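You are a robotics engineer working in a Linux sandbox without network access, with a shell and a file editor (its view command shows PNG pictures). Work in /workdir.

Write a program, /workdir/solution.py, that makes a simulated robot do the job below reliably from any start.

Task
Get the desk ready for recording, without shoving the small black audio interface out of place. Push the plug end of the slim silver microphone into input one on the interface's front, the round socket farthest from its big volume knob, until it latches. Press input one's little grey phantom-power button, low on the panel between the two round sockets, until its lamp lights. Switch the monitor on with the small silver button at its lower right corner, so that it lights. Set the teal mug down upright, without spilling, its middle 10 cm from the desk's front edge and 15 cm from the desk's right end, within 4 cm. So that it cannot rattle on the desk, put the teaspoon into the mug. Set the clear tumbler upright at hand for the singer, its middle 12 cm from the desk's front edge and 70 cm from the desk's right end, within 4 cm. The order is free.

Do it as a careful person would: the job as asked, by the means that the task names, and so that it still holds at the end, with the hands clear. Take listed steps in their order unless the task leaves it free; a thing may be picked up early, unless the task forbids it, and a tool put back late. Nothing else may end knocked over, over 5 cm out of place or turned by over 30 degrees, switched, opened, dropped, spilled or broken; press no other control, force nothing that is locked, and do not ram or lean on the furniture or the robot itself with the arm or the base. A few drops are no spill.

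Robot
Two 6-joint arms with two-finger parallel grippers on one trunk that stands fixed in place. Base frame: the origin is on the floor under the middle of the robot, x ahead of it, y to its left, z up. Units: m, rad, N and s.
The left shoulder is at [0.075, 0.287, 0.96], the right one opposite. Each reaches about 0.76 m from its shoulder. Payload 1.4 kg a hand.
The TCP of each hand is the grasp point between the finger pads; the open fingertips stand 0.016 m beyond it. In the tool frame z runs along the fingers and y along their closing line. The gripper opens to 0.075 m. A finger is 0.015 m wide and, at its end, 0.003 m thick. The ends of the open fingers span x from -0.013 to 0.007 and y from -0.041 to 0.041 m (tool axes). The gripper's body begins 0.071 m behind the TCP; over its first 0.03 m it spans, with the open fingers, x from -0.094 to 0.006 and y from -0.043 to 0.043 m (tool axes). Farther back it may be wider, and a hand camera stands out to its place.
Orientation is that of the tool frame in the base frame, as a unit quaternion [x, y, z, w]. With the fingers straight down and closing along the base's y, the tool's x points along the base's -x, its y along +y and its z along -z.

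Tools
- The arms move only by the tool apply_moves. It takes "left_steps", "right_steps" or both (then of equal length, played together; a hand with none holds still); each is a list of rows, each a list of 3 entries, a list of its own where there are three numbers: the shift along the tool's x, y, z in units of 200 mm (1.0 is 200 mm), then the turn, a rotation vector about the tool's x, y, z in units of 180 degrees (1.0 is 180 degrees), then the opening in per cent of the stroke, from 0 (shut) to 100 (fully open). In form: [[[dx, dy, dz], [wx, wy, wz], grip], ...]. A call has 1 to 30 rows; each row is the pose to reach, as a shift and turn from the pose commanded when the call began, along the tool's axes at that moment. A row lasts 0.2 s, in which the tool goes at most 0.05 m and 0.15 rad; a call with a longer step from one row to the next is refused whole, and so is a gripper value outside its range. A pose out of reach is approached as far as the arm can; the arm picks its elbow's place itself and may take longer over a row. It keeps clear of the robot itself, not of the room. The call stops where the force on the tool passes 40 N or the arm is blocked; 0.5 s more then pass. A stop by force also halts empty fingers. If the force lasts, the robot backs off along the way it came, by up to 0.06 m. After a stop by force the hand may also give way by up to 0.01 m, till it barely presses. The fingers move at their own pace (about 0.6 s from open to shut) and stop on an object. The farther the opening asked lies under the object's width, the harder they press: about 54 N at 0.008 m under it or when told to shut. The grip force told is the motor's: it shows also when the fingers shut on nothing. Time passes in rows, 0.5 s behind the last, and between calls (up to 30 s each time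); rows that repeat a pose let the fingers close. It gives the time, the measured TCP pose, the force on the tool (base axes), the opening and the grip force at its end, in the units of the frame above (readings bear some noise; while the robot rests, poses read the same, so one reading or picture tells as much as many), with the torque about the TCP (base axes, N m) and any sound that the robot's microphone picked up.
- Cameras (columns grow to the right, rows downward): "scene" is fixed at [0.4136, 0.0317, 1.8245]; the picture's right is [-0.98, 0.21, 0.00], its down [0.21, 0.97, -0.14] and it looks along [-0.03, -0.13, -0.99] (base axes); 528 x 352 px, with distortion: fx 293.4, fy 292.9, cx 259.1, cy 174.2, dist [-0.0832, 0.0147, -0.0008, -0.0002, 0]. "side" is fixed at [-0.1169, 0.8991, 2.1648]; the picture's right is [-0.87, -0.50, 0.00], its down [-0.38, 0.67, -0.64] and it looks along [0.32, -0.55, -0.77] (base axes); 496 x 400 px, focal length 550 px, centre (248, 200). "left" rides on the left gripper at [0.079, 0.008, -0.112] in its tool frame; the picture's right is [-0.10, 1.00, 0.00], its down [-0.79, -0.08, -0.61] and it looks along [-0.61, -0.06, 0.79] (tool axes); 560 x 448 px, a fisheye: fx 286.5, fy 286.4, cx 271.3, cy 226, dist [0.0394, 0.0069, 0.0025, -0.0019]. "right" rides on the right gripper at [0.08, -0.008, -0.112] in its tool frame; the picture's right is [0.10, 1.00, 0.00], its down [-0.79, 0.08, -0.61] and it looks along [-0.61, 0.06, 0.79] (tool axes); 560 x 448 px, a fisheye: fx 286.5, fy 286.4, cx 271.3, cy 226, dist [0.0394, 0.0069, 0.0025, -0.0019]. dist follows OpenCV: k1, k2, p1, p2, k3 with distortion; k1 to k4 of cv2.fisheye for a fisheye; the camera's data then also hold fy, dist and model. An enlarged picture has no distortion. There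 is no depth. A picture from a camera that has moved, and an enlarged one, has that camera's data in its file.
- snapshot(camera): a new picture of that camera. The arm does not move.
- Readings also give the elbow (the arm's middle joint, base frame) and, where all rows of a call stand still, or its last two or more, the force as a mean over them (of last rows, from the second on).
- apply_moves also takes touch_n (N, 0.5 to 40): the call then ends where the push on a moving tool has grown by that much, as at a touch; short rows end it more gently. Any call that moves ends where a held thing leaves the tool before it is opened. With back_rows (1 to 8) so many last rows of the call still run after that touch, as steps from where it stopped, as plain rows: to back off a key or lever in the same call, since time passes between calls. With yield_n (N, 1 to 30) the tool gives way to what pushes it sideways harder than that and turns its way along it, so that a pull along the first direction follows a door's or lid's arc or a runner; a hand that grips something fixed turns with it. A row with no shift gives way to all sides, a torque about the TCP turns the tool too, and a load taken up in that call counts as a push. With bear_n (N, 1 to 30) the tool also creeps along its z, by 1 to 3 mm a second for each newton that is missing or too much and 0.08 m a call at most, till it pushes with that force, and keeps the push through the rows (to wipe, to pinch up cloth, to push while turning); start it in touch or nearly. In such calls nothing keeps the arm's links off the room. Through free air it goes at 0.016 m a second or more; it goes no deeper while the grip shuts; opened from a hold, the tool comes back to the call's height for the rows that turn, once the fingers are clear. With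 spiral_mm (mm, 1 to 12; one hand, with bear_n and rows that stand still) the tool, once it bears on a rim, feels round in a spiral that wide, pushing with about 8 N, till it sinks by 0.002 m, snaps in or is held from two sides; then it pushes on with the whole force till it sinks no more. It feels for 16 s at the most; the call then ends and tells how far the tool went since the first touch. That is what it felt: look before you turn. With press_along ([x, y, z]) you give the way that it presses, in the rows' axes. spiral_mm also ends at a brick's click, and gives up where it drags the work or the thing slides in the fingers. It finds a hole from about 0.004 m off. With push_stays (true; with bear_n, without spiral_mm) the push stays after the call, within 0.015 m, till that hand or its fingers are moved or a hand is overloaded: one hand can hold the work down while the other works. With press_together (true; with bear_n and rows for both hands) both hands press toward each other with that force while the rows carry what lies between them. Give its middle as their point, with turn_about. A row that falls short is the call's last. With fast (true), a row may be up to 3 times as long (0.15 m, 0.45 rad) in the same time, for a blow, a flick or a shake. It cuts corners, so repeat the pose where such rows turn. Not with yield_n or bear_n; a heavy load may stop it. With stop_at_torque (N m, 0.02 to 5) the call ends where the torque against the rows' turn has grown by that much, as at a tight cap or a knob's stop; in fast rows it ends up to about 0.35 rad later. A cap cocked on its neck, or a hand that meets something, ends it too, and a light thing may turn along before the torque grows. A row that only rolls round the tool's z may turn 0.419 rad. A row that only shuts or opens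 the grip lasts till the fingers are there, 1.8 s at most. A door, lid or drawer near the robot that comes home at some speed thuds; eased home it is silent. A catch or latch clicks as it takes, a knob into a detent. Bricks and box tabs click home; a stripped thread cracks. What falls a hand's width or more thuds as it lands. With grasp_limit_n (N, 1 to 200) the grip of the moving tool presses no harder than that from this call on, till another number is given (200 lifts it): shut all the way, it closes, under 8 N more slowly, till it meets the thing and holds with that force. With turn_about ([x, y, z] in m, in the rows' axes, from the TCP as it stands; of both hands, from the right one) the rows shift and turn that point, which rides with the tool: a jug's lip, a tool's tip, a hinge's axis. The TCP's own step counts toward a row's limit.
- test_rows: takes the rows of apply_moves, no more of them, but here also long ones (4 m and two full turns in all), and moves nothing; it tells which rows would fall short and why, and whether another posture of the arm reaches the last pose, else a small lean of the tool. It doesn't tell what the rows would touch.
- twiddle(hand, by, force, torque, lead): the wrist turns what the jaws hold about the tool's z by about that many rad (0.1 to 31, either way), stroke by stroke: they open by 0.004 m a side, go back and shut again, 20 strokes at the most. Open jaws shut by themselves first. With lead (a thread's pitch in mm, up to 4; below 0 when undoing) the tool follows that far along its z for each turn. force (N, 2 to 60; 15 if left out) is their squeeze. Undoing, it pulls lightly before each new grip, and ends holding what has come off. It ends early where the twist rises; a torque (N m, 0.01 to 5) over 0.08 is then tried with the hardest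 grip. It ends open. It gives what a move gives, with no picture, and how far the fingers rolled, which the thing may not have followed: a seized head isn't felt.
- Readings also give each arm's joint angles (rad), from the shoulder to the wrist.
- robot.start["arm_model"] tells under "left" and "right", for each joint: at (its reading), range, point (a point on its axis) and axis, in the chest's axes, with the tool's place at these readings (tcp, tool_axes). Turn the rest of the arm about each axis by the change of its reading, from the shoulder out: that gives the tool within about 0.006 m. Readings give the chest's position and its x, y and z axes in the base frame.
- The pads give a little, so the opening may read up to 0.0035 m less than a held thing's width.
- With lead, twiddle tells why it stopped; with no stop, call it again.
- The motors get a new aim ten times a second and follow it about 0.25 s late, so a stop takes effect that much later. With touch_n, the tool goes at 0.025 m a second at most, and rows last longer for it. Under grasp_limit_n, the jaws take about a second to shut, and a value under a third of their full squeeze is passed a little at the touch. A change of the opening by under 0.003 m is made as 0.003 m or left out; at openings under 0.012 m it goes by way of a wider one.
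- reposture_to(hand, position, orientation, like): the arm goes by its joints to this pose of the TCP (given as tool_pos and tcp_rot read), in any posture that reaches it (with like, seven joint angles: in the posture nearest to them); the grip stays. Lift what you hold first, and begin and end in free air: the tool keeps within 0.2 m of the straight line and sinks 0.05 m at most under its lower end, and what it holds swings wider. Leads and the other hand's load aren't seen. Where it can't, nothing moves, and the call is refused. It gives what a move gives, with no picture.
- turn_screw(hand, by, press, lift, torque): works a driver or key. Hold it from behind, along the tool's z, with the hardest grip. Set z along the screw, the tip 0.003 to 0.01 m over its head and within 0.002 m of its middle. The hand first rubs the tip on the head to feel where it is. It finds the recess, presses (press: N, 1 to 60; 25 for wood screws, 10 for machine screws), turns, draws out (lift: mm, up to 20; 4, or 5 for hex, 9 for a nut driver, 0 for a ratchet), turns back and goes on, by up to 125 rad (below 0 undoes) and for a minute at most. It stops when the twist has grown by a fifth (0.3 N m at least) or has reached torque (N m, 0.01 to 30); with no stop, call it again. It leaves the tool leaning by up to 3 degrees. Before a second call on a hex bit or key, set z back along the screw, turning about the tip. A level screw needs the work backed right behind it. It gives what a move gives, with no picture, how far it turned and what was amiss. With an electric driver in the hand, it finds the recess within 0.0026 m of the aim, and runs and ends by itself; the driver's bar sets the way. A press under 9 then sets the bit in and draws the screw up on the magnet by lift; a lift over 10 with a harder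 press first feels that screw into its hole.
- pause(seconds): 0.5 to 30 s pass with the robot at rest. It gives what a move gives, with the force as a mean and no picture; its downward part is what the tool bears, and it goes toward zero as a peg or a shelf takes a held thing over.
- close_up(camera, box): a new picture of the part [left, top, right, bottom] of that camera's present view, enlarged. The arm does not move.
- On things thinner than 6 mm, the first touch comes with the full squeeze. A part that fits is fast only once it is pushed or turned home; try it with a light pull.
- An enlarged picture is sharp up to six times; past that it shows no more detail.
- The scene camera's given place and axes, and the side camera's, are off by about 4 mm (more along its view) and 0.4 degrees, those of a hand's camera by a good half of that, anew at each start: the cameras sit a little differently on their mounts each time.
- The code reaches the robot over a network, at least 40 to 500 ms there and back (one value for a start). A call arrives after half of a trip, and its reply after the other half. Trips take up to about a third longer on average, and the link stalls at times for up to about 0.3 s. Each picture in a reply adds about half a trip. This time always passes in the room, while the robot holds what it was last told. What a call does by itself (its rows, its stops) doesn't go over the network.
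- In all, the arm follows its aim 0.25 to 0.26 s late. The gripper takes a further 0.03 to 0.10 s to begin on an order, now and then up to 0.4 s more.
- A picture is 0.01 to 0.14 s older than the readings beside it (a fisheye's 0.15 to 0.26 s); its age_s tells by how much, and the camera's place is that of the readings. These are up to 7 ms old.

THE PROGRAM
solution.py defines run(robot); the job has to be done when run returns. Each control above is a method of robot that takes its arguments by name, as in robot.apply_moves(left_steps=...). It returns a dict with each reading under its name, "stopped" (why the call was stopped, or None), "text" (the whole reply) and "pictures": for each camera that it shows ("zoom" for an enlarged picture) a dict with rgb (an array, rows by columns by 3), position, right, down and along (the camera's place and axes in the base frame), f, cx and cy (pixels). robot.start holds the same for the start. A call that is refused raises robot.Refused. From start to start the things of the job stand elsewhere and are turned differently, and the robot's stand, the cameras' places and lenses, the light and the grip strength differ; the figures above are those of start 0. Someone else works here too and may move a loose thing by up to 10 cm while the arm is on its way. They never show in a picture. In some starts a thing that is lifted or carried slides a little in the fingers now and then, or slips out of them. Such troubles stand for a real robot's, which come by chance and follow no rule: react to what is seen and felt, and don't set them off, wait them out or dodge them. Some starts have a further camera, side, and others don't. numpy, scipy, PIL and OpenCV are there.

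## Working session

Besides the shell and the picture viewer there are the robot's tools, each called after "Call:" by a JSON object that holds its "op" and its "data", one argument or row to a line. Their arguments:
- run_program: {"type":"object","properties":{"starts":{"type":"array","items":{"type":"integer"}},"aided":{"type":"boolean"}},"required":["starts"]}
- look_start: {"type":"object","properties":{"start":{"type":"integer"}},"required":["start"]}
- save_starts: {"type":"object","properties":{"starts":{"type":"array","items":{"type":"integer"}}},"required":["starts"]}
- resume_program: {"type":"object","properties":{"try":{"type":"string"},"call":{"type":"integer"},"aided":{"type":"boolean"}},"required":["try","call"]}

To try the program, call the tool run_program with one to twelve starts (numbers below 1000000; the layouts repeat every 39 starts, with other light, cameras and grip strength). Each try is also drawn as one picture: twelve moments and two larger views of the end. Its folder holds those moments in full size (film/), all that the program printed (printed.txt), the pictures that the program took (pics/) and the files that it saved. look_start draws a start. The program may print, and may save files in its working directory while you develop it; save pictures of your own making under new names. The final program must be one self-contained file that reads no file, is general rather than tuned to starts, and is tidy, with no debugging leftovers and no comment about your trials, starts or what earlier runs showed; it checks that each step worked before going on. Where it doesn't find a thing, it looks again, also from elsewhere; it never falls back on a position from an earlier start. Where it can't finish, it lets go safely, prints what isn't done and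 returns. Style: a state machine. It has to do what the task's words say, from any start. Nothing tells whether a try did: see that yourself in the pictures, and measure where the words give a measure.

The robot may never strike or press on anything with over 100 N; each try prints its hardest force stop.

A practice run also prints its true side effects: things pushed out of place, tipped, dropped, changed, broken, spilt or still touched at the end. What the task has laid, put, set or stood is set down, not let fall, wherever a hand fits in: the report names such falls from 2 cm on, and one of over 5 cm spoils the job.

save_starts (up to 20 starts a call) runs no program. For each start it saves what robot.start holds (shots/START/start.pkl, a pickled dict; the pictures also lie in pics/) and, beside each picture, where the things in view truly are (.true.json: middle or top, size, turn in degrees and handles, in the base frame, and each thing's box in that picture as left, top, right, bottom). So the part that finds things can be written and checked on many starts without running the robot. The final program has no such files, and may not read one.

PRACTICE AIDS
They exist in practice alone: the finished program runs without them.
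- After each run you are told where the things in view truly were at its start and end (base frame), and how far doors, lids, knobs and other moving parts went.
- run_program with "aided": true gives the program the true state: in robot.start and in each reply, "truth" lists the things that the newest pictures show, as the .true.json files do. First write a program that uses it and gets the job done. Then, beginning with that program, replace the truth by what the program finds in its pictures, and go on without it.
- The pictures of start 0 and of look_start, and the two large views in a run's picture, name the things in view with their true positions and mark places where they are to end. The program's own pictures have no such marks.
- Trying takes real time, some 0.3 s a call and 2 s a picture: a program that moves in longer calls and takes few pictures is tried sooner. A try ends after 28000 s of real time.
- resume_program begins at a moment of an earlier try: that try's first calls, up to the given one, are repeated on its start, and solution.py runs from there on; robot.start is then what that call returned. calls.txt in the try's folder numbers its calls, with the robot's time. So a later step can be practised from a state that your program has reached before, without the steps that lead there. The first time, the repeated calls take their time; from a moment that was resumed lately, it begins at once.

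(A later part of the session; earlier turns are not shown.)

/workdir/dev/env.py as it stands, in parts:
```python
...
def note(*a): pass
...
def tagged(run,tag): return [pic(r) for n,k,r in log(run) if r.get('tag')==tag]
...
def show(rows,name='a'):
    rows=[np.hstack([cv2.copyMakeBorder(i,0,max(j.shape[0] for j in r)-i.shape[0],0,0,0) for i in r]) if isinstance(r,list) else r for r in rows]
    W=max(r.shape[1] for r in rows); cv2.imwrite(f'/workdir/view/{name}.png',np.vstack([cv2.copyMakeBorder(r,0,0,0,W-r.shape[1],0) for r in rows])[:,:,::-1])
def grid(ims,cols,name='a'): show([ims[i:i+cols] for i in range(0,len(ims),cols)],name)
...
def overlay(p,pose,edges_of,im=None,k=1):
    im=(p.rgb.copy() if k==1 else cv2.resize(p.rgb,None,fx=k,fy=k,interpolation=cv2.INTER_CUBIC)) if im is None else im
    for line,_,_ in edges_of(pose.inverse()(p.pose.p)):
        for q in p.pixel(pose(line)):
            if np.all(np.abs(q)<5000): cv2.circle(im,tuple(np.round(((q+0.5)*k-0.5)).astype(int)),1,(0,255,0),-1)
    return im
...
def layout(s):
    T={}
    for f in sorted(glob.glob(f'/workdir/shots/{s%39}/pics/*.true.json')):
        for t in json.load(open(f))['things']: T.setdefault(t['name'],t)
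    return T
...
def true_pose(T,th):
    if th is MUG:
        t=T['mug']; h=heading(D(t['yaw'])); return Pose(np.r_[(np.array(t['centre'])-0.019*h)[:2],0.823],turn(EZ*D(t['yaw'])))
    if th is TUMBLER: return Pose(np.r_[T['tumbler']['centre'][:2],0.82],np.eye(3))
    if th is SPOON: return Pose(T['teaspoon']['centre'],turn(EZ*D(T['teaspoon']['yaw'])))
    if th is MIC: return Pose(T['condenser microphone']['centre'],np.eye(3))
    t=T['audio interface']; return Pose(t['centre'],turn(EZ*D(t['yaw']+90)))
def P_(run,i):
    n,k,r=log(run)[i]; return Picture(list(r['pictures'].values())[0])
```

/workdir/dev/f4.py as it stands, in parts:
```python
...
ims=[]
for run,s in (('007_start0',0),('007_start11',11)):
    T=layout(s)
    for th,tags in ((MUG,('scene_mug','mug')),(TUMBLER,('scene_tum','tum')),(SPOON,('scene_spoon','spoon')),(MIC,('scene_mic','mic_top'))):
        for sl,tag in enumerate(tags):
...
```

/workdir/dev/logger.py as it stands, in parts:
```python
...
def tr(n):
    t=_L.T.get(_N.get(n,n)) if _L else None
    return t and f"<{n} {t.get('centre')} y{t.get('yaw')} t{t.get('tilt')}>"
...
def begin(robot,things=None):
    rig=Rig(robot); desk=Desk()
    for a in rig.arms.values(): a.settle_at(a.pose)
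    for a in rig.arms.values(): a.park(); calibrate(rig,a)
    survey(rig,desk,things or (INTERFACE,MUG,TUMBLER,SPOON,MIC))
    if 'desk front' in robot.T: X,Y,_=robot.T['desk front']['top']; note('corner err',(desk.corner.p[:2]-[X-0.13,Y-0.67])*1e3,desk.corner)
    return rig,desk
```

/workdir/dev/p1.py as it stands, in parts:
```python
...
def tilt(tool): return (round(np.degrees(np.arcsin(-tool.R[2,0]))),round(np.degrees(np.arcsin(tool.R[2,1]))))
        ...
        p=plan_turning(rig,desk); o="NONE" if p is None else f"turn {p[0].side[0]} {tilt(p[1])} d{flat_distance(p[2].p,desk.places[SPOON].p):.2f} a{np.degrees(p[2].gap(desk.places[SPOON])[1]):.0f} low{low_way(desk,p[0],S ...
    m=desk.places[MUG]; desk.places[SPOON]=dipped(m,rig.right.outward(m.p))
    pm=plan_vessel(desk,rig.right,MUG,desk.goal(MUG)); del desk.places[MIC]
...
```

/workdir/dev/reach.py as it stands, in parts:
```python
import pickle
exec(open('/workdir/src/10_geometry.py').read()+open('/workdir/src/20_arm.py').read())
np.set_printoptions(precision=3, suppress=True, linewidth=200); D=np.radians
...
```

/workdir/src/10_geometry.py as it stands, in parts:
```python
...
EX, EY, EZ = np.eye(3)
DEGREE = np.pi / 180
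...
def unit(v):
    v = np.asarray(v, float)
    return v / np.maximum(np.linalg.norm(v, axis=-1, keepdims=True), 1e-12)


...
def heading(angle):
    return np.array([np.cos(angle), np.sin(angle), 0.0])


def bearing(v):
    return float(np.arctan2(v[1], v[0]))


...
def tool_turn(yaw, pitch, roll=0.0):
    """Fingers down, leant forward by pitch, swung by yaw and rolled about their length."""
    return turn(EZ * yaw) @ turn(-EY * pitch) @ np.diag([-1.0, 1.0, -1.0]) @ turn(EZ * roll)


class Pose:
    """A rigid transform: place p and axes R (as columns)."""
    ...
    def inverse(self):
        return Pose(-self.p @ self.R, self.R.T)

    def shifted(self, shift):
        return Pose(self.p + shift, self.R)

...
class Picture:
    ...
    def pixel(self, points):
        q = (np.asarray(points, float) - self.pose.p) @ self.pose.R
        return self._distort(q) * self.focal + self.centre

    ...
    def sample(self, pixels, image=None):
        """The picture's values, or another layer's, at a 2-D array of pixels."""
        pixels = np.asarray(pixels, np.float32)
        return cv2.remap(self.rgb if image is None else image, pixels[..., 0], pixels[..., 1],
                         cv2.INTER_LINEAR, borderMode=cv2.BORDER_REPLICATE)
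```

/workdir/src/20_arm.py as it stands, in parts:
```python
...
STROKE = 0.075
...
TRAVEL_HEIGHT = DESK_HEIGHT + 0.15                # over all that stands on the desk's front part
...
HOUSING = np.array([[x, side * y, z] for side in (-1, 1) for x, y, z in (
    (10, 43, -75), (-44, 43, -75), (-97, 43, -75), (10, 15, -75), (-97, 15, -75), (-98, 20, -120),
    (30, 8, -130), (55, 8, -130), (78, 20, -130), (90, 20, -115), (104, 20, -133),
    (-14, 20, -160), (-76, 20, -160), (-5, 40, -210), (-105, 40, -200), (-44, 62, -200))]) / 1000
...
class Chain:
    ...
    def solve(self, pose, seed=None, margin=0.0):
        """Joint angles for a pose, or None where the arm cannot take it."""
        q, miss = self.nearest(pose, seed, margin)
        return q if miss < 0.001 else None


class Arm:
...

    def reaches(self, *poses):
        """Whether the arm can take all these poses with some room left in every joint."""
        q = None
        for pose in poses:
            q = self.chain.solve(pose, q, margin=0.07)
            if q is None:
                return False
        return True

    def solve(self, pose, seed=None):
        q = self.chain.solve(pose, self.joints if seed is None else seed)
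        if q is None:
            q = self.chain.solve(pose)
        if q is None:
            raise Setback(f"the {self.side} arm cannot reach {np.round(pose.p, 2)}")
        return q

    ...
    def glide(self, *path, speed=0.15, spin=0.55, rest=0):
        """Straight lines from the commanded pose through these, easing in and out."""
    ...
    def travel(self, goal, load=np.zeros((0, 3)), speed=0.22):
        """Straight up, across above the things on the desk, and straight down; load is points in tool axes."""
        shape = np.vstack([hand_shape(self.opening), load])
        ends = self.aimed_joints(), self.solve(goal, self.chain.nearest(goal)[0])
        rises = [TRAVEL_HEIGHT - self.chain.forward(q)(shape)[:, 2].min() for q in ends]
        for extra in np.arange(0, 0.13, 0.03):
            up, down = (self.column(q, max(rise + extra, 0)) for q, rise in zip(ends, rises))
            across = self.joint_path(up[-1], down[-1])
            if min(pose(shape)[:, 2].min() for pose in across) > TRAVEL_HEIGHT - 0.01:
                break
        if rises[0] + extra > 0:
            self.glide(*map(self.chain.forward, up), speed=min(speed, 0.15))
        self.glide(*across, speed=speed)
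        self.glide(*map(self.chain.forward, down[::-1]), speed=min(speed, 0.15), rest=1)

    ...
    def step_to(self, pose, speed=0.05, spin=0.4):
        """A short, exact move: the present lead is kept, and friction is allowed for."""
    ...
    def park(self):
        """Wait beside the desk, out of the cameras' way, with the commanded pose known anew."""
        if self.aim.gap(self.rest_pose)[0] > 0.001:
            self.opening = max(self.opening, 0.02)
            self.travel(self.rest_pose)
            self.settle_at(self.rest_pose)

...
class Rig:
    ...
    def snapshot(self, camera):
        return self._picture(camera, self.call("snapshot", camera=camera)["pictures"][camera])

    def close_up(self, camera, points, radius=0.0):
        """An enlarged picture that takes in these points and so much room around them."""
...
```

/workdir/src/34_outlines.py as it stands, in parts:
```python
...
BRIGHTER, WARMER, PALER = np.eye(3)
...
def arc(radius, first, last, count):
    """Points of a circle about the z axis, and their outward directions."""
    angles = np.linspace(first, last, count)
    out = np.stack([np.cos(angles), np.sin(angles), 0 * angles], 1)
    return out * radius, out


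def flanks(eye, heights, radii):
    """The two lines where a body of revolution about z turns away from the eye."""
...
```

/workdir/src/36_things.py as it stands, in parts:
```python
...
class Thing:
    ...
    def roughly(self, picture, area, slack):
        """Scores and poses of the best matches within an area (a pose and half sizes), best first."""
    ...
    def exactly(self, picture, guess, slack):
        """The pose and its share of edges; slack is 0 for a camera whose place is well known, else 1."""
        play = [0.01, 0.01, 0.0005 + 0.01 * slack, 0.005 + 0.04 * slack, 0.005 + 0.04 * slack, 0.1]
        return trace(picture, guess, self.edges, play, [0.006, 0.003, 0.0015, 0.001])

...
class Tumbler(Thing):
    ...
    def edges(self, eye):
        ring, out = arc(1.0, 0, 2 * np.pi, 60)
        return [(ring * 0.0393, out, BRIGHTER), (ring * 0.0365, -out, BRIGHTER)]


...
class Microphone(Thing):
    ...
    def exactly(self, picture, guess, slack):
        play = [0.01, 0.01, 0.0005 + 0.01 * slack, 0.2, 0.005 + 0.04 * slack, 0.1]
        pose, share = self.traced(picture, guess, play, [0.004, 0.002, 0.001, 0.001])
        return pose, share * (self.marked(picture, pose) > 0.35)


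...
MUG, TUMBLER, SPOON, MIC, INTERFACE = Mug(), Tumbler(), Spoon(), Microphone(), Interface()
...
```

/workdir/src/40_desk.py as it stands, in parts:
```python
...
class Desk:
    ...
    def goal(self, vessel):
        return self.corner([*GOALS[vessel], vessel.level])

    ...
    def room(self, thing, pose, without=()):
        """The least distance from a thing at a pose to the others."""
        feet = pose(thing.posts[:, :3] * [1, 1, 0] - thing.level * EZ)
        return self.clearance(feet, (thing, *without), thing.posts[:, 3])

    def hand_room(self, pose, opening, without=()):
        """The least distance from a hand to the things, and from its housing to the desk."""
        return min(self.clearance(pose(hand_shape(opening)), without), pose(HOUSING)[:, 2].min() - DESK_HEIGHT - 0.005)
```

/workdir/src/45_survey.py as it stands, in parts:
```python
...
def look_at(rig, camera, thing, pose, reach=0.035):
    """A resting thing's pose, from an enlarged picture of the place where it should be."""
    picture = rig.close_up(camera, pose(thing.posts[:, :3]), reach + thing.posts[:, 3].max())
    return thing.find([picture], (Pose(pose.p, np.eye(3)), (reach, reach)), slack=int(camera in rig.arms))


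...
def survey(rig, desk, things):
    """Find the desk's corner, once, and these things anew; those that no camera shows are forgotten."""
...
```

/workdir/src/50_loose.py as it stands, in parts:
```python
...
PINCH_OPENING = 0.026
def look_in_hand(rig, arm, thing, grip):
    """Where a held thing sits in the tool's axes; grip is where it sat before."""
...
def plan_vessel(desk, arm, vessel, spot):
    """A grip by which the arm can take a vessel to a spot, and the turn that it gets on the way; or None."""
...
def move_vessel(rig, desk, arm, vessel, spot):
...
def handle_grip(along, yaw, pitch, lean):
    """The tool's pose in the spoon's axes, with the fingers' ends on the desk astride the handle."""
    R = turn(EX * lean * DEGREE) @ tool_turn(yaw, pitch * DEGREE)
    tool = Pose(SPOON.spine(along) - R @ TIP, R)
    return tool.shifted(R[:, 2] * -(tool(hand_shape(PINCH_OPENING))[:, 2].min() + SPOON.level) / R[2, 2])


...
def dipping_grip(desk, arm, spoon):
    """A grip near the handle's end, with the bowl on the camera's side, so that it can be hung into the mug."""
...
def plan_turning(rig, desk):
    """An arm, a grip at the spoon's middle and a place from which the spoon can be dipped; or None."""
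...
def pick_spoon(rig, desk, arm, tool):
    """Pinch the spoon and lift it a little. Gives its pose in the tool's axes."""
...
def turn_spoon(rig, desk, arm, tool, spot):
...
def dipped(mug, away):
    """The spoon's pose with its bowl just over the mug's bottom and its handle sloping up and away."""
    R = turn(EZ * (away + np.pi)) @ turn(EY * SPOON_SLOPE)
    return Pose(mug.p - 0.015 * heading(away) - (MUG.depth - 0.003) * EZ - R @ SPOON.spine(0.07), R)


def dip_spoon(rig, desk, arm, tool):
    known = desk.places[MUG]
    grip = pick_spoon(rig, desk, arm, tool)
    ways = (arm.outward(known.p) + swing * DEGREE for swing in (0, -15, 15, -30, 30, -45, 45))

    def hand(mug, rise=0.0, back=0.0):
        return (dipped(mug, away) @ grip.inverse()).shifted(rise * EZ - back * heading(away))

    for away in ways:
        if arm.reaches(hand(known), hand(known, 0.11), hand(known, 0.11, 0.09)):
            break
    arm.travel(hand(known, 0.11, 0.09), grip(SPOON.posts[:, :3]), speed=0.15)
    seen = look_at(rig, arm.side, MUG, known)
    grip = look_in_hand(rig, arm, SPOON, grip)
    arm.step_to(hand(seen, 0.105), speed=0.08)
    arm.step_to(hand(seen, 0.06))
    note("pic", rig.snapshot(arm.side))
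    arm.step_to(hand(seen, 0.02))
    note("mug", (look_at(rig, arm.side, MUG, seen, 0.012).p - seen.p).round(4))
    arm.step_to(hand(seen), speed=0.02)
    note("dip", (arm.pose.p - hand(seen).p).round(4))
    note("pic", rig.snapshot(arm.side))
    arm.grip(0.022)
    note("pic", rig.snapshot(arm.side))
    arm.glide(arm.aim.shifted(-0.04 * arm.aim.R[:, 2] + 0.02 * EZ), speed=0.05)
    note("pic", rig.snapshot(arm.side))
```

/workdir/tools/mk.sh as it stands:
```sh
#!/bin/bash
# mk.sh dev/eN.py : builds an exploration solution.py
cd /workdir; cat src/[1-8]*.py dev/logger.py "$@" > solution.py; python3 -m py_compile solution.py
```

```bash
cd /workdir && python3 - <<'E'
p='src/20_arm.py'; s=open(p).read()
s=s.replace('''    def reaches(self, *poses):
        """Whether the arm can take all these poses with some room left in every joint."""
        q = None
        for pose in poses:
            q = self.chain.solve(pose, q, margin=0.07)
            if q is None:
                return False
''','''    def meets_body(self, pose):
        """Whether the hand would come too near the shoulder, the beam under it or the trunk."""
        x, y, z = (pose(HOUSING) - self.chain.base).T
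        outward = self.sign * y
        shoulder = x ** 2 + y ** 2 + np.maximum(z - 0.04, 0) ** 2 < 0.09 ** 2
        beam = (x < 0.10) & (outward < 0.12) & (z < -0.03)
        trunk = (x < 0.115) & (outward < -0.07) & (z < 0.10)
        return bool(np.any(shoulder | beam | trunk))

    def reaches(self, *poses):
        """Whether the arm can take all these poses with some room left in every joint."""
        q = None
        for pose in poses:
            q = None if self.meets_body(pose) else self.chain.solve(pose, q, margin=0.07)
            if q is None:
                return False
''')
s=s.replace('''            if min(pose(shape)[:, 2].min() for pose in across) > TRAVEL_HEIGHT - 0.01:
''','''            if all(pose(shape)[:, 2].min() > TRAVEL_HEIGHT - 0.01 and not self.meets_body(pose) for pose in across):
''')
open(p,'w').write(s)

p='src/50_loose.py'; s=open(p).read()
s=s[:s.index("def dip_spoon(")]+'''def plan_dipping(desk, arm, grip):
    """The way that the spoon's handle is to point, and a pose from which the hand can see the mug; or None."""
    mug = desk.places[MUG]
    for swing in np.radians([0, 15, -15, 30, -30, 45, -45, 60, -60]):
        away = arm.outward(mug.p) + swing
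        hand = dipped(mug, away) @ grip.inverse()
        column = [hand.shifted(rise * EZ - spare * heading(away)) for rise in (0, 0.05, 0.11) for spare in (0, 0.012)]
        if arm.reaches(*column) and desk.hand_room(hand, PINCH_OPENING, (MUG, SPOON)) > 0.01:
            for side in (0.06, -0.06):
                lookout = Pose(mug.p + 0.09 * EZ + side * hand.R[:, 1], tool_turn(away, 12 * DEGREE))
                if arm.reaches(lookout):
                    return away, lookout
    return None


def dip_spoon(rig, desk, arm, tool):
    known = desk.places[MUG]
    away, lookout = plan_dipping(desk, arm, tool.inverse())
    grip = pick_spoon(rig, desk, arm, tool)
    arm.travel(lookout, grip(SPOON.posts[:, :3]), speed=0.15)
    seen = look_at(rig, arm.side, MUG, known)
    grip = look_in_hand(rig, arm, SPOON, grip)
    hand = dipped(seen, away) @ grip.inverse()
    arm.travel(hand.shifted(0.11 * EZ), grip(SPOON.posts[:, :3]), speed=0.12)
    arm.step_to(hand.shifted(0.095 * EZ))
    arm.step_to(hand.shifted(0.06 * EZ))
    note("pic", rig.snapshot(arm.side), seen.p - known.p, np.degrees(away))
    arm.step_to(hand.shifted(0.02 * EZ))
    arm.step_to(hand, speed=0.02)
    note("dip", (arm.pose.p - hand.p) * 1e3, rig.snapshot(arm.side), tr("spoon"))
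    arm.grip(0.022)
    note("pic", rig.snapshot(arm.side), tr("spoon"))
    arm.glide(arm.aim.shifted(-0.02 * arm.aim.R[:, 2] + 0.04 * EZ), speed=0.05)
    note("pic", rig.snapshot(arm.side), tr("spoon"))
    arm.opening = STROKE
    arm.travel(lookout)
    note("pic", rig.close_up(arm.side, seen.p, 0.08), tr("spoon"))
'''
open(p,'w').write(s)
p='src/36_things.py'; s=open(p).read()
s=s.replace("(ring * 0.0365, -out, BRIGHTER)","(ring * 0.0372, -out, BRIGHTER)")
open(p,'w').write(s)
p='dev/p1.py'; s=open(p).read()
s=s[:s.index("    m=desk.places[MUG]")]+'''    G=handle_grip(-0.038,np.pi,-15,0).inverse(); sw=lambda r: r and round(np.degrees(r[0]-rig.right.outward(desk.places[MUG].p)))
    m=desk.places[MUG]; d0=sw(plan_dipping(desk,rig.right,G)); sp=desk.places.pop(SPOON)
    pm=plan_vessel(desk,rig.right,MUG,desk.goal(MUG)); desk.places[MUG]=Pose(desk.goal(MUG),m.R); d1=sw(plan_dipping(desk,rig.right,G)); fr=desk.room(SPOON,sp); del desk.places[MIC]
    pt=plan_vessel(desk,rig.left,TUMBLER,desk.goal(TUMBLER))
    print(s,o,'| mug',pm and (tilt(pm[0]),pm[1]),d0,d1,round(fr*1e3),'| tum',pt and (tilt(pt[0]),pt[1]),round(time.time()-t,1))
'''
open(p,'w').write(s)
E
python3 dev/p1.py | tr -d '()' ; python3 dev/t.py >/dev/null; cat > dev/t.py <<'E'
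exec(open('dev/env.py').read())
for run,i,sl in (('026_start0',20,0),('026_start0',26,0),('026_start0',40,1)):
    p=P_(run,i); Q=true_pose(layout(0),TUMBLER); P,sh=TUMBLER.exactly(p,Q,sl); print(sh,P.p-Q.p)
E
python3 dev/t.py
```

```text
0 turn r 0, 0 d0.03 a94 low1 | mug 22, 0, 0.0 0 0 42 | tum 22, 0, 0.0 0.4
1 dip -15, 0 | mug 22, 0, 0.0 0 0 79 | tum 22, 0, 0.0 0.1
2 dip -15, 0 | mug 22, 0, 0.0 0 0 -14 | tum 22, 0, 0.0 0.1
3 dip -15, 0 | mug 22, 0, 0.0 0 0 0 | tum 22, 0, 0.0 0.1
4 dip -15, 0 | mug 22, 0, 0.0 0 0 -15 | tum 22, 0, 0.0 0.1
5 dip -15, 0 | mug 22, 0, 0.0 0 0 48 | tum 22, 0, 0.0 0.1
6 turn r 0, 0 d0.01 a105 low1 | mug 22, 0, 0.0 0 0 7 | tum 22, 0, 0.0 0.4
7 dip -15, 0 | mug 22, 0, 0.0 0 0 -10 | tum 22, 0, 0.0 0.1
8 dip -15, 0 | mug 22, 0, 0.0 0 0 15 | tum 22, 0, 0.0 0.1
9 turn r 0, 0 d0.02 a47 low1 | mug 22, 0, 0.4 0 30 -2 | tum 22, 0, 0.0 0.4
10 turn r 0, 0 d0.03 a96 low1 | mug 22, 0, 0.4 0 15 44 | tum 22, 0, 0.0 0.4
11 turn r 0, 0 d0.05 a91 low1 | mug 22, 0, 0.0 0 0 1 | tum 22, 0, 0.0 0.5
12 dip -15, 0 | mug 22, 0, 0.0 0 0 105 | tum 22, 0, 0.0 0.1
13 turn r 12, 0 d0.03 a7 low1 | mug 22, 0, 0.0 0 0 -26 | tum 22, 0, 0.0 0.4
14 turn r 0, 0 d0.05 a61 low1 | mug 22, 0, 0.4 0 15 99 | tum 22, 0, 0.0 0.4
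15 dip -15, 0 | mug 22, 0, 0.0 0 0 -27 | tum 22, 0, 0.0 0.1
16 dip -15, 0 | mug 22, 0, 0.0 0 0 112 | tum 22, 0, 0.0 0.1
17 dip -15, 0 | mug 22, 0, 0.0 0 0 22 | tum 22, 0, 0.0 0.1
18 turn r 12, 0 d0.04 a6 low1 | mug 22, 0, 0.0 0 0 4 | tum 22, 0, 0.0 0.4
19 dip 0, 0 | mug 22, 0, 0.0 0 0 69 | tum 22, 0, 0.0 0.1
20 dip -15, 0 | mug 22, 0, 0.0 0 30 25 | tum 22, 0, 0.0 0.1
21 dip -15, 0 | mug 22, 0, 0.0 0 30 27 | tum 22, 0, -0.4 0.1
22 dip -15, 0 | mug 22, 0, 0.0 0 0 26 | tum 22, 0, 0.0 0.1
23 dip -15, 0 | mug 22, 0, 0.0 0 0 -28 | tum 22, 0, 0.0 0.1
24 turn r 12, 0 d0.02 a18 low1 | mug 22, 0, 0.0 0 0 -38 | tum 22, 0, 0.0 0.4
25 dip -15, 0 | mug 22, 0, 0.0 0 0 81 | tum 22, 0, 0.0 0.1
26 dip -15, 0 | mug 22, 0, 0.0 0 0 6 | tum 22, 0, 0.0 0.1
27 dip -8, 0 | mug 22, 0, 0.0 0 0 93 | tum 22, 0, 0.0 0.1
28 dip -15, 0 | mug 22, 0, 0.0 0 0 -21 | tum 22, 0, 0.0 0.1
29 dip -15, 0 | mug 22, 0, 0.0 0 0 -28 | tum 22, 0, 0.0 0.1
30 dip -8, 0 | mug 22, 0, 0.0 0 0 83 | tum 22, 0, 0.0 0.1
31 dip 0, 0 | mug 22, 0, 0.0 0 0 51 | tum 22, 0, 0.0 0.1
32 turn r 0, 0 d0.03 a98 low1 | mug 22, 0, -0.8 0 30 59 | tum 22, 0, 0.0 0.5
33 turn r 0, 0 d0.05 a58 low1 | mug 22, 0, 0.0 0 0 30 | tum 22, 0, 0.0 1.2
34 turn r 0, 0 d0.02 a69 low1 | mug 22, 0, 0.0 0 0 16 | tum 22, 0, 0.0 0.4
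35 dip -15, 0 | mug 22, 0, 0.4 0 30 75 | tum 22, 0, 0.0 0.1
36 turn r 0, 0 d0.03 a38 low1 | mug 22, 0, 0.0 0 0 25 | tum 22, 0, 0.0 0.4
37 dip -8, 0 | mug 22, 0, 0.0 0 0 -8 | tum 22, 0, 0.0 0.1
38 dip -15, 0 | mug 22, 0, 0.0 0 0 -33 | tum 22, 0, 0.0 0.1
0.7083333333333334 [0.0001 0.0012 0.0001]
0.775 [0.0001 0.0026 0.0002]
0.9083333333333333 [-0.0025  0.0029 -0.0013]
```

```bash
cd /workdir && cat > dev/e18.py <<'E'
def main(robot):
    rig,desk=begin(robot); L,R=rig.left,rig.right
    tool=dipping_grip(desk,R,desk.places[SPOON])
    if tool is None:
        arm,tool,spot=plan_turning(rig,desk); note('turn',spot); turn_spoon(rig,desk,arm,tool,spot); arm.park(); survey(rig,desk,(SPOON,)); tool=dipping_grip(desk,R,desk.places[SPOON])
    dip_spoon(rig,desk,R,tool); R.park(); survey(rig,desk,(MUG,)); note(tr('spoon'),tr('mug'))
    m=desk.places[MUG]; desk.places[SPOON]=dipped(m,R.outward(m.p))
    move_vessel(rig,desk,R,MUG,desk.goal(MUG)); R.park(); desk.places[MUG]=Pose(desk.goal(MUG),m.R); survey(rig,desk,(MUG,)); note(desk.goal(MUG),tr('spoon'))
    move_vessel(rig,desk,L,TUMBLER,desk.goal(TUMBLER)); L.park(); desk.places[TUMBLER].p=desk.goal(TUMBLER); survey(rig,desk,(TUMBLER,)); note(desk.goal(TUMBLER))
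E
tools/mk.sh dev/e18.py
```

```text
(no output)
```

Call:
{"op": "run_program", "data": {
  "starts": [2],
  "aided": true
}}

```text
start 2: the program ran to its end; ended at 138 s after 99 calls; force stops 0; side effects: none; picture: runs/029_start2/film.png
truly, at the start (base frame, m): audio interface middle [0.605, -0.107, 0.761], turned -84.0 degrees; mug middle [0.557, -0.417, 0.775], turned -16.0 degrees; desk front top [0.435, 0.2, 0.728], turned -90.0 degrees; teaspoon middle [0.419, -0.235, 0.735], turned -77.0 degrees; tumbler middle [0.534, 0.169, 0.774], turned 1.0 degrees; condenser microphone middle [0.382, 0.15, 0.738], turned -90.0 degrees; monitor mix knob middle [0.537, -0.109, 0.78], turned to 135.0 degrees (shut 0.0, open 270.0); main volume knob middle [0.542, -0.179, 0.776], turned to 45.0 degrees (shut 0.0, open 270.0); input two gain knob middle [0.534, -0.09, 0.781], turned to 0.0 degrees (shut 0.0, open 270.0); headphone volume knob middle [0.547, -0.208, 0.783], turned to 0.0 degrees (shut 0.0, open 270.0); input one gain knob middle [0.53, -0.047, 0.78], turned to 0.0 degrees (shut 0.0, open 270.0); headphone plug middle [0.552, -0.208, 0.755], turned -84.0 degrees; memory card middle [0.596, 0.132, 0.729], turned -78.0 degrees
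truly, at the end (base frame, m): audio interface middle [0.605, -0.107, 0.761], turned -84.0 degrees; mug middle [0.418, -0.322, 0.775], turned -22.0 degrees; desk front top [0.435, 0.2, 0.728], turned -90.0 degrees; teaspoon middle [0.414, -0.321, 0.794], turned 161.0 degrees; tumbler middle [0.534, 0.169, 0.774], turned 1.0 degrees; memory card middle [0.596, 0.132, 0.729], turned -78.0 degrees; condenser microphone middle [0.382, 0.15, 0.738], turned -90.0 degrees; keypad zero key middle [0.633, 0.234, 0.736], slid to -0.0 (shut 0.0, open 0.002); input one gain knob middle [0.53, -0.047, 0.78], turned to 0.0 degrees (shut 0.0, open 270.0); usb stick middle [0.679, 0.128, 0.732], turned -105.0 degrees; keypad two key middle [0.652, 0.226, 0.738], slid to -0.0 (shut 0.0, open 0.002); keypad six key middle [0.671, 0.209, 0.739], slid to -0.0 (shut 0.0, open 0.002); keypad one key middle [0.652, 0.244, 0.738], slid to -0.0 (shut 0.0, open 0.002); right key middle [0.633, 0.266, 0.736], slid to -0.0 (shut 0.0, open 0.002); keypad five key middle [0.671, 0.226, 0.739], slid to -0.0 (shut 0.0, open 0.002); keypad minus key middle [0.69, 0.192, 0.741], slid to -0.0 (shut 0.0, open 0.002)
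truly, parts that move: monitor mix knob turns from 0 (shut) to 270 (open) degrees: 135 at the start, 135 to 135 on the way, 135 at the end; main volume knob turns from 0 (shut) to 270 (open) degrees: 45 at the start, 45 to 45 on the way, 45 at the end; input two gain knob turns from 0 (shut) to 270 (open) degrees: 0 at the start, 0 to 0 on the way, 0 at the end; headphone volume knob turns from 0 (shut) to 270 (open) degrees: 0 at the start, 0 to 0 on the way, 0 at the end; input one gain knob turns from 0 (shut) to 270 (open) degrees: 0 at the start, 0 to 0 on the way, 0 at the end; monitor power button slides from 0 (shut) to 2 (open) mm: -0 at the start, -0 to -0 on the way, -0 at the end; input one phantom power button slides from 0 (shut) to 2 (open) mm: -0 at the start, -0 to -0 on the way, -0 at the end; right speaker power switch turns from -11 (shut) to 11 (open) degrees: -11 at the start, -11 to -11 on the way, -11 at the end
e(3)), (reach, reach)), slack=int(camera in rig.arms))
           ~~~~~~~~~~^^^^^^^^^^^^^^^^^^^^^^^^^^^^^^^^^^^^^^^^^^^^^^^^^^^^^^^^^^^^^^^^^^^^^^^^^^^^^^^^^^^^^
  File "solution.py", line 816, in find
    raise Setback(f"{self.name} is not in sight")
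<run_path>.Setback: the tumbler is not in sight
```

```bash
cd /workdir && cat runs/029_start2/notes.txt | grep -v '^ *[~^]' | cut -c1-150; python3 tools/pics.py 4 300 029:dip_spoon,look_in_hand
```

```text
#7 t10 cal left 0 [-0.001 0.001 -0.001]
#13 t19 cal right 0 [ 0.004 -0.001 -0.005]
#18 t20 find the interface 0 1
#18 t20 survey scene interface [ 0.61  -0.112  0.778]y4 err [ 5. -5.5] -2
#19 t20 find the mug 0 0.4
#19 t20 survey scene mug None
#20 t20 find the tumbler 0 0.55
#20 t20 survey scene tumbler [0.542 0.167 0.82 ]y0 err [ 8.5 -2.2] 0
#21 t20 find the teaspoon 0 0.783
#21 t20 survey scene teaspoon [ 0.425 -0.238  0.735]y-77 err [ 5.9 -2.6] 0
#22 t20 find the microphone 0 1
#22 t20 survey scene microphone [0.39  0.149 0.738]y-0 err [ 8. -1.4] 0
#26 t20 find the mug 0 0.731
#26 t20 survey side mug [ 0.542 -0.415  0.823]y-16 err [ 2.9 -3.4] 0
#26 t20 corner err [ 3.5 -3.3] [ 0.308 -0.473  0.728]y0
#30 t39 find the teaspoon 1 0.717
#32 t43 find the teaspoon 1 0.667
#38 t50 touch [ 0.6 -2.  2.6] [-0.01  0.  -0.006]
#42 t54 held the teaspoon 0.6 [ 0.8 0.5 -3.5] [-2. 4. -1.] 0.0073
#46 t62 find the mug 1 0.869
#47 t62 held the teaspoon 0.75 [-0.2 -0.4 -2.3] [-2. -5. 0.] 0.0073
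#53 t70 pic  [-0.003 0.005 0.004] -13.4
#56 t74 dip [0.363 0.303 1.074]  <spoon [0.546, -0.413, 0.81] y171.0 t68>
#58 t76 pic  <spoon [0.554, -0.415, 0.795] y170.0 t60>
#60 t78 pic  <spoon [0.554, -0.415, 0.795] y170.0 t60>
#63 t81 pic  <spoon [0.554, -0.415, 0.795] y170.0 t60>
#67 t88 find the mug 0 0.431
#71 t88 find the mug 0 0.477
#71 t88 survey scene mug [ 0.545 -0.415  0.823]y-23 err [ 6.6 -3.6] -7
#71 t88 <spoon [0.554, -0.415, 0.795] y170.0 t60> <mug [0.557, -0.417, 0.775] y-16.0 t0>
#74 t94 find the mug 1 0.985
#76 t97 find the mug 1 0.9
#78 t101 pinch [1.6 0.1 0.7] [-0.006 0.006 0.002]
#80 t105 lean [ 0.779 -0.196 1.085] 0.005
#81 t107 lift [-3.3 1.7 15.1]
#82 t108 lift [-1.3 0. 19.6]
#83 t108 held the mug 0.76 [-3.9 -0.5 0.2] [0. 1. 0.] 0.005
#85 t112 held the mug 0.82 [-4.1 -0.6 0.4] [0. 1. 0.] 0.005
#87 t117 down [-3.6 2.3 -1. ]
#94 t129 find the mug 0 0.554
#94 t129 survey scene mug [ 0.407 -0.319  0.823]y-24 err [ 6.3 -4.5] -2
#94 t129 [ 0.408 -0.323 0.823] <spoon [0.414, -0.321, 0.794] y161.0 t60>
#97 t136 find the tumbler 1 0.9
#99 t138 find the tumbler 1 0
Traceback (most recent call last):
  File "solution.py", line 1462, in run
    try: main(_L)
  File "solution.py", line 1482, in main
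    move_vessel(rig,desk,L,TUMBLER,desk.goal(TUMBLER)); L.park(); desk.places[TUMBLER].p=desk.goal(TUMBLER); survey(rig,desk,(TUMBLER,)); note(desk.go
  File "solution.py", line 1240, in move_vessel
    seen = Pose(look_at(rig, arm.side, vessel, seen, 0.012).p, known.R)
  File "solution.py", line 1086, in look_at
    return thing.find([picture], (Pose(pose.p, np.eye(3)), (reach, reach)), slack=int(camera in rig.arms))
  File "solution.py", line 816, in find
    raise Setback(f"{self.name} is not in sight")
<run_path>.Setback: the tumbler is not in sight

#99 t138 end real 166 cpu 14
12
```

View /workdir/view/a.png

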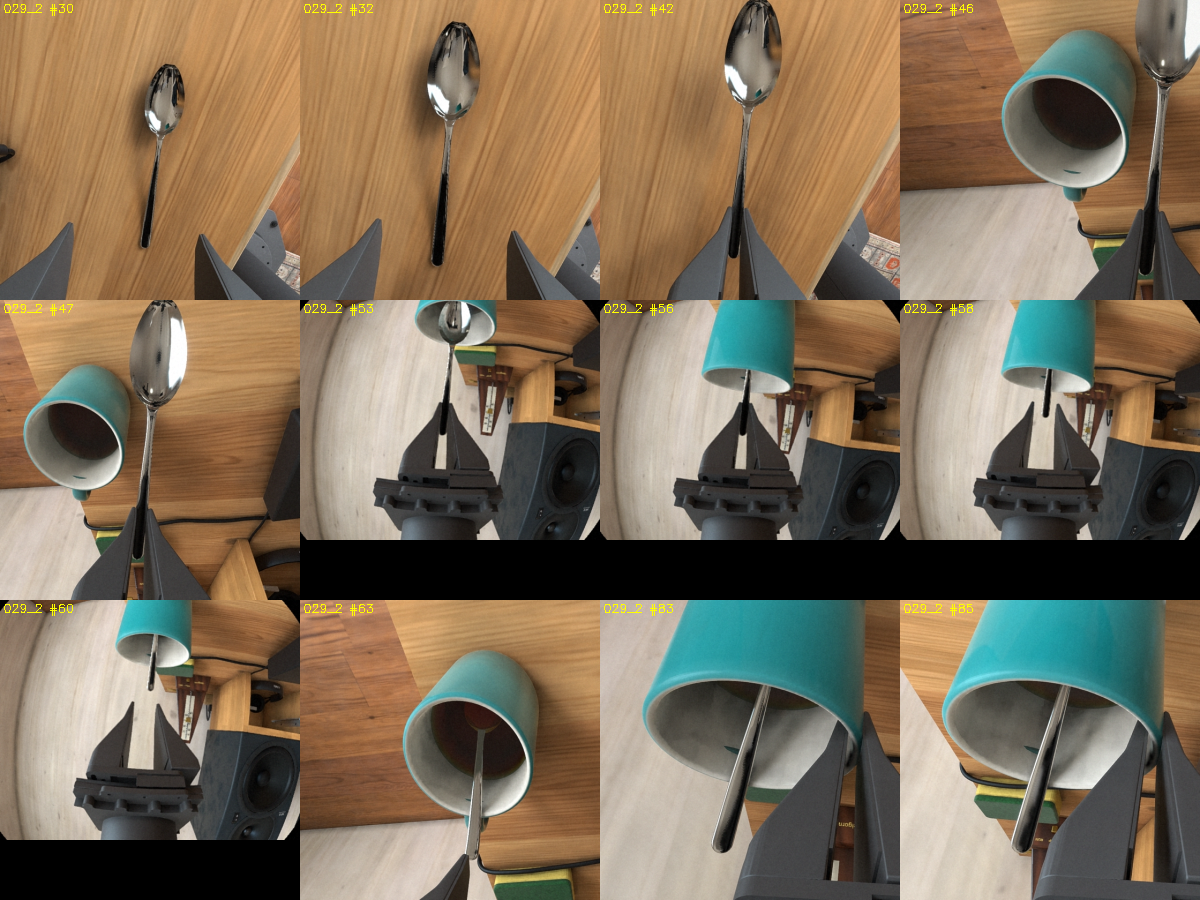

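```bash
cd /workdir && cat > dev/t.py <<'E'
exec(open('dev/env.py').read())
ims=[]
for i,th,sl in ((97,TUMBLER,1),(99,TUMBLER,1),(20,TUMBLER,0),(19,MUG,0),(71,MUG,0),(26,MUG,0)):
    p=P_('029_start2',i); Q=true_pose(layout(2),th)
    if not sl: Q=Q.shifted([.006,-.003,0])
    if i==99: Q=P
    P,sh=th.exactly(p,Q,sl); print(i,sh,P.p-Q.p)
    ims+=[overlay(p,P,th.edges)]
grid([cv2.resize(i,None,fx=.75,fy=.75) for i in ims],3)
E
python3 dev/t.py
```

```text
97 0.8916666666666667 [-0.0005 -0.0052  0.0015]
99 0.8833333333333333 [-0.001  -0.0004 -0.0002]
20 0.55 [0.0025 0.0008 0.0003]
19 0.36923076923076925 [ 0.0004 -0.0006  0.0002]
71 0.34615384615384615 [ 0.0005 -0.0006  0.0001]
26 0.7230769230769231 [-0.0031 -0.0004  0.0005]
```

View /workdir/view/a.png

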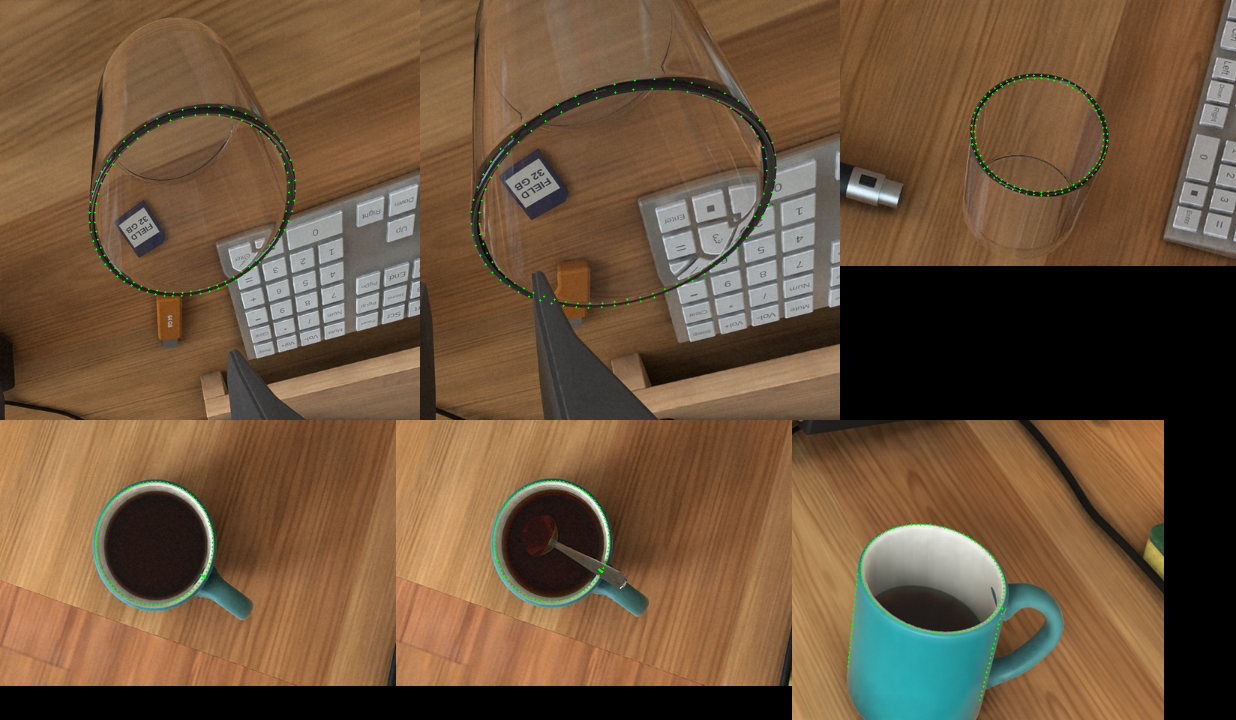

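```bash
cd /workdir && cat > dev/t.py <<'E'
exec(open('dev/env.py').read())
rows=[]
for run,i,th,sl in (('029_start2',19,MUG,0),('026_start0',19,MUG,0),('029_start2',26,MUG,0),('029_start2',74,MUG,1),('029_start2',20,TUMBLER,0),('026_start0',20,TUMBLER,0),('029_start2',97,TUMBLER,1)):
    p=P_(run,i); Q=true_pose(layout(int(run.split('start')[1])),th)
    if not sl and run[:3]=='029': Q=Q.shifted([.006,-.003,0])
    P,sh=th.exactly(p,Q,sl); e=P.inverse()(p.pose.p); print(i,round(sh,2),'elev',np.degrees(np.arcsin(unit(e)[2])).round())
    A,Rr=np.meshgrid(np.linspace(0,2*np.pi,720)+bearing(e),np.arange(44,30,-0.125)/1e3)
    im=p.sample(p.pixel(P(np.stack([Rr*np.cos(A),Rr*np.sin(A),0*A],-1)))).copy()
    for r in (40,38,36,34): im[int((44-r)*8),::12]=(255,255,0)
    rows.append(im); rows.append(np.zeros((3,720,3),np.uint8))
show(rows)
E
python3 dev/t.py
```

```text
19 0.37 elev 89.0
19 0.5 elev 69.0
26 0.72 elev 47.0
74 0.98 elev 52.0
20 0.55 elev 59.0
20 0.71 elev 75.0
97 0.89 elev 55.0
```

View /workdir/view/a.png

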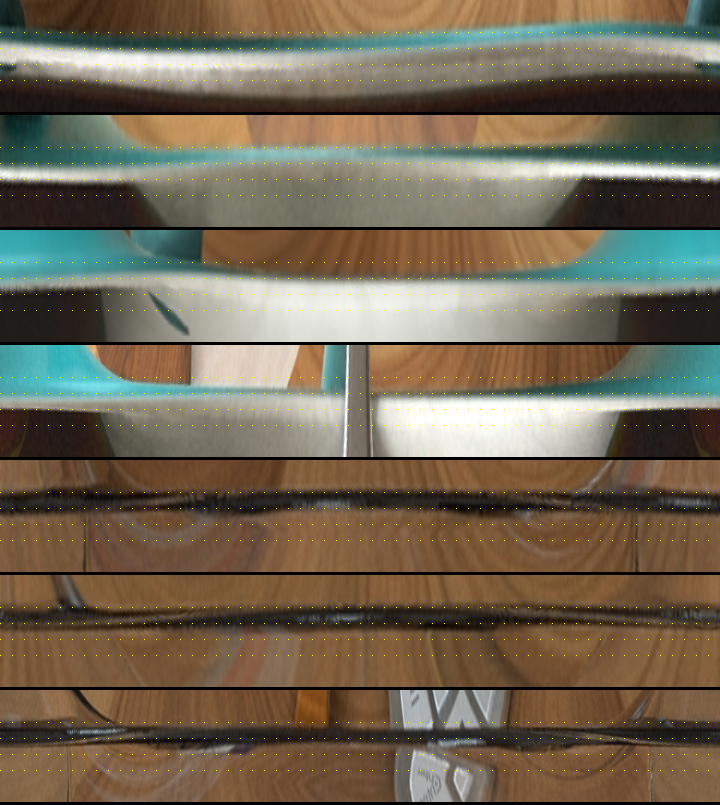

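```bash
cd /workdir && cat > dev/t.py <<'E'
exec(open('dev/env.py').read())
def sets(th,tag,l):
    o=[(tagged(r,tag)[0],true_pose(layout(s),th)) for r,s in (('007_start0',0),('007_start11',11))]
    for run,i in l:
        Q=true_pose(layout(int(run.split('start')[1])),th); o.append((P_(run,i),Q))
    return [(p,th.exactly(p,th.roughly(p,(Q,(.03,.03)),0)[0][1],0)[0]) for p,Q in o]
M=sets(MUG,'scene_mug',(('029_start2',19),('026_start0',19),('029_start2',26)))
T=sets(TUMBLER,'scene_tum',(('029_start2',20),('026_start0',20),('026_start0',26)))
for r in (.0377,.0380,.0383,.0386):
  for f,k in ((.039,.016),(.0395,.016),(.040,.016),(.040,.03)):
    def edges(eye):
        heights = np.linspace(-0.085, -0.008, 20); lining, out = arc(r, 0, 2 * np.pi, 90)
        return [(lining, -out, PALER)] + [(*flank, WARMER) for flank in flanks(eye, heights, f + k * heights) if np.hypot(*eye[:2])>0.08]
    MUG.edges=edges; print(r,f,k,np.array([MUG.exactly(p,P,0)[1] for p,P in M]).round(2))
for a,b in ((.0393,.0372),(.0398,.0372),(.0398,.0376),(.0402,.0376),(.0402,.0372)):
    def edges(eye):
        ring, out = arc(1.0, 0, 2 * np.pi, 60); return [(ring * a, out, BRIGHTER), (ring * b, -out, BRIGHTER)]
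    TUMBLER.edges=edges; print(a,b,np.array([TUMBLER.exactly(p,P,0)[1] for p,P in T]).round(2))
E
python3 dev/t.py
```

```text
0.0377 0.039 0.016 [0.73 0.72 0.5  0.51 0.77]
0.0377 0.0395 0.016 [0.75 0.82 0.5  0.67 0.82]
0.0377 0.04 0.016 [0.73 0.84 0.5  0.67 0.78]
0.0377 0.04 0.03 [0.75 0.79 0.5  0.57 0.87]
0.038 0.039 0.016 [0.7  0.78 0.62 0.74 0.92]
0.038 0.0395 0.016 [0.78 0.9  0.62 0.86 0.89]
0.038 0.04 0.016 [0.77 0.9  0.62 0.84 0.93]
0.038 0.04 0.03 [0.73 0.89 0.62 0.77 0.92]
0.0383 0.039 0.016 [0.7  0.78 1.   0.72 0.88]
0.0383 0.0395 0.016 [0.81 0.89 1.   0.82 0.9 ]
0.0383 0.04 0.016 [0.79 0.89 1.   0.84 0.93]
0.0383 0.04 0.03 [0.75 0.89 1.   0.75 0.91]
0.0386 0.039 0.016 [0.71 0.76 0.97 0.68 0.82]
0.0386 0.0395 0.016 [0.8  0.82 0.97 0.72 0.92]
0.0386 0.04 0.016 [0.8  0.88 0.97 0.82 0.94]
0.0386 0.04 0.03 [0.72 0.87 0.97 0.74 0.91]
0.0393 0.0372 [0.88 0.98 0.68 0.71 0.84]
0.0398 0.0372 [1.   1.   0.92 0.9  0.88]
0.0398 0.0376 [1.   1.   0.86 0.78 0.84]
0.0402 0.0376 [0.99 1.   0.93 0.92 0.87]
0.0402 0.0372 [1.   1.   0.87 0.93 0.77]
```

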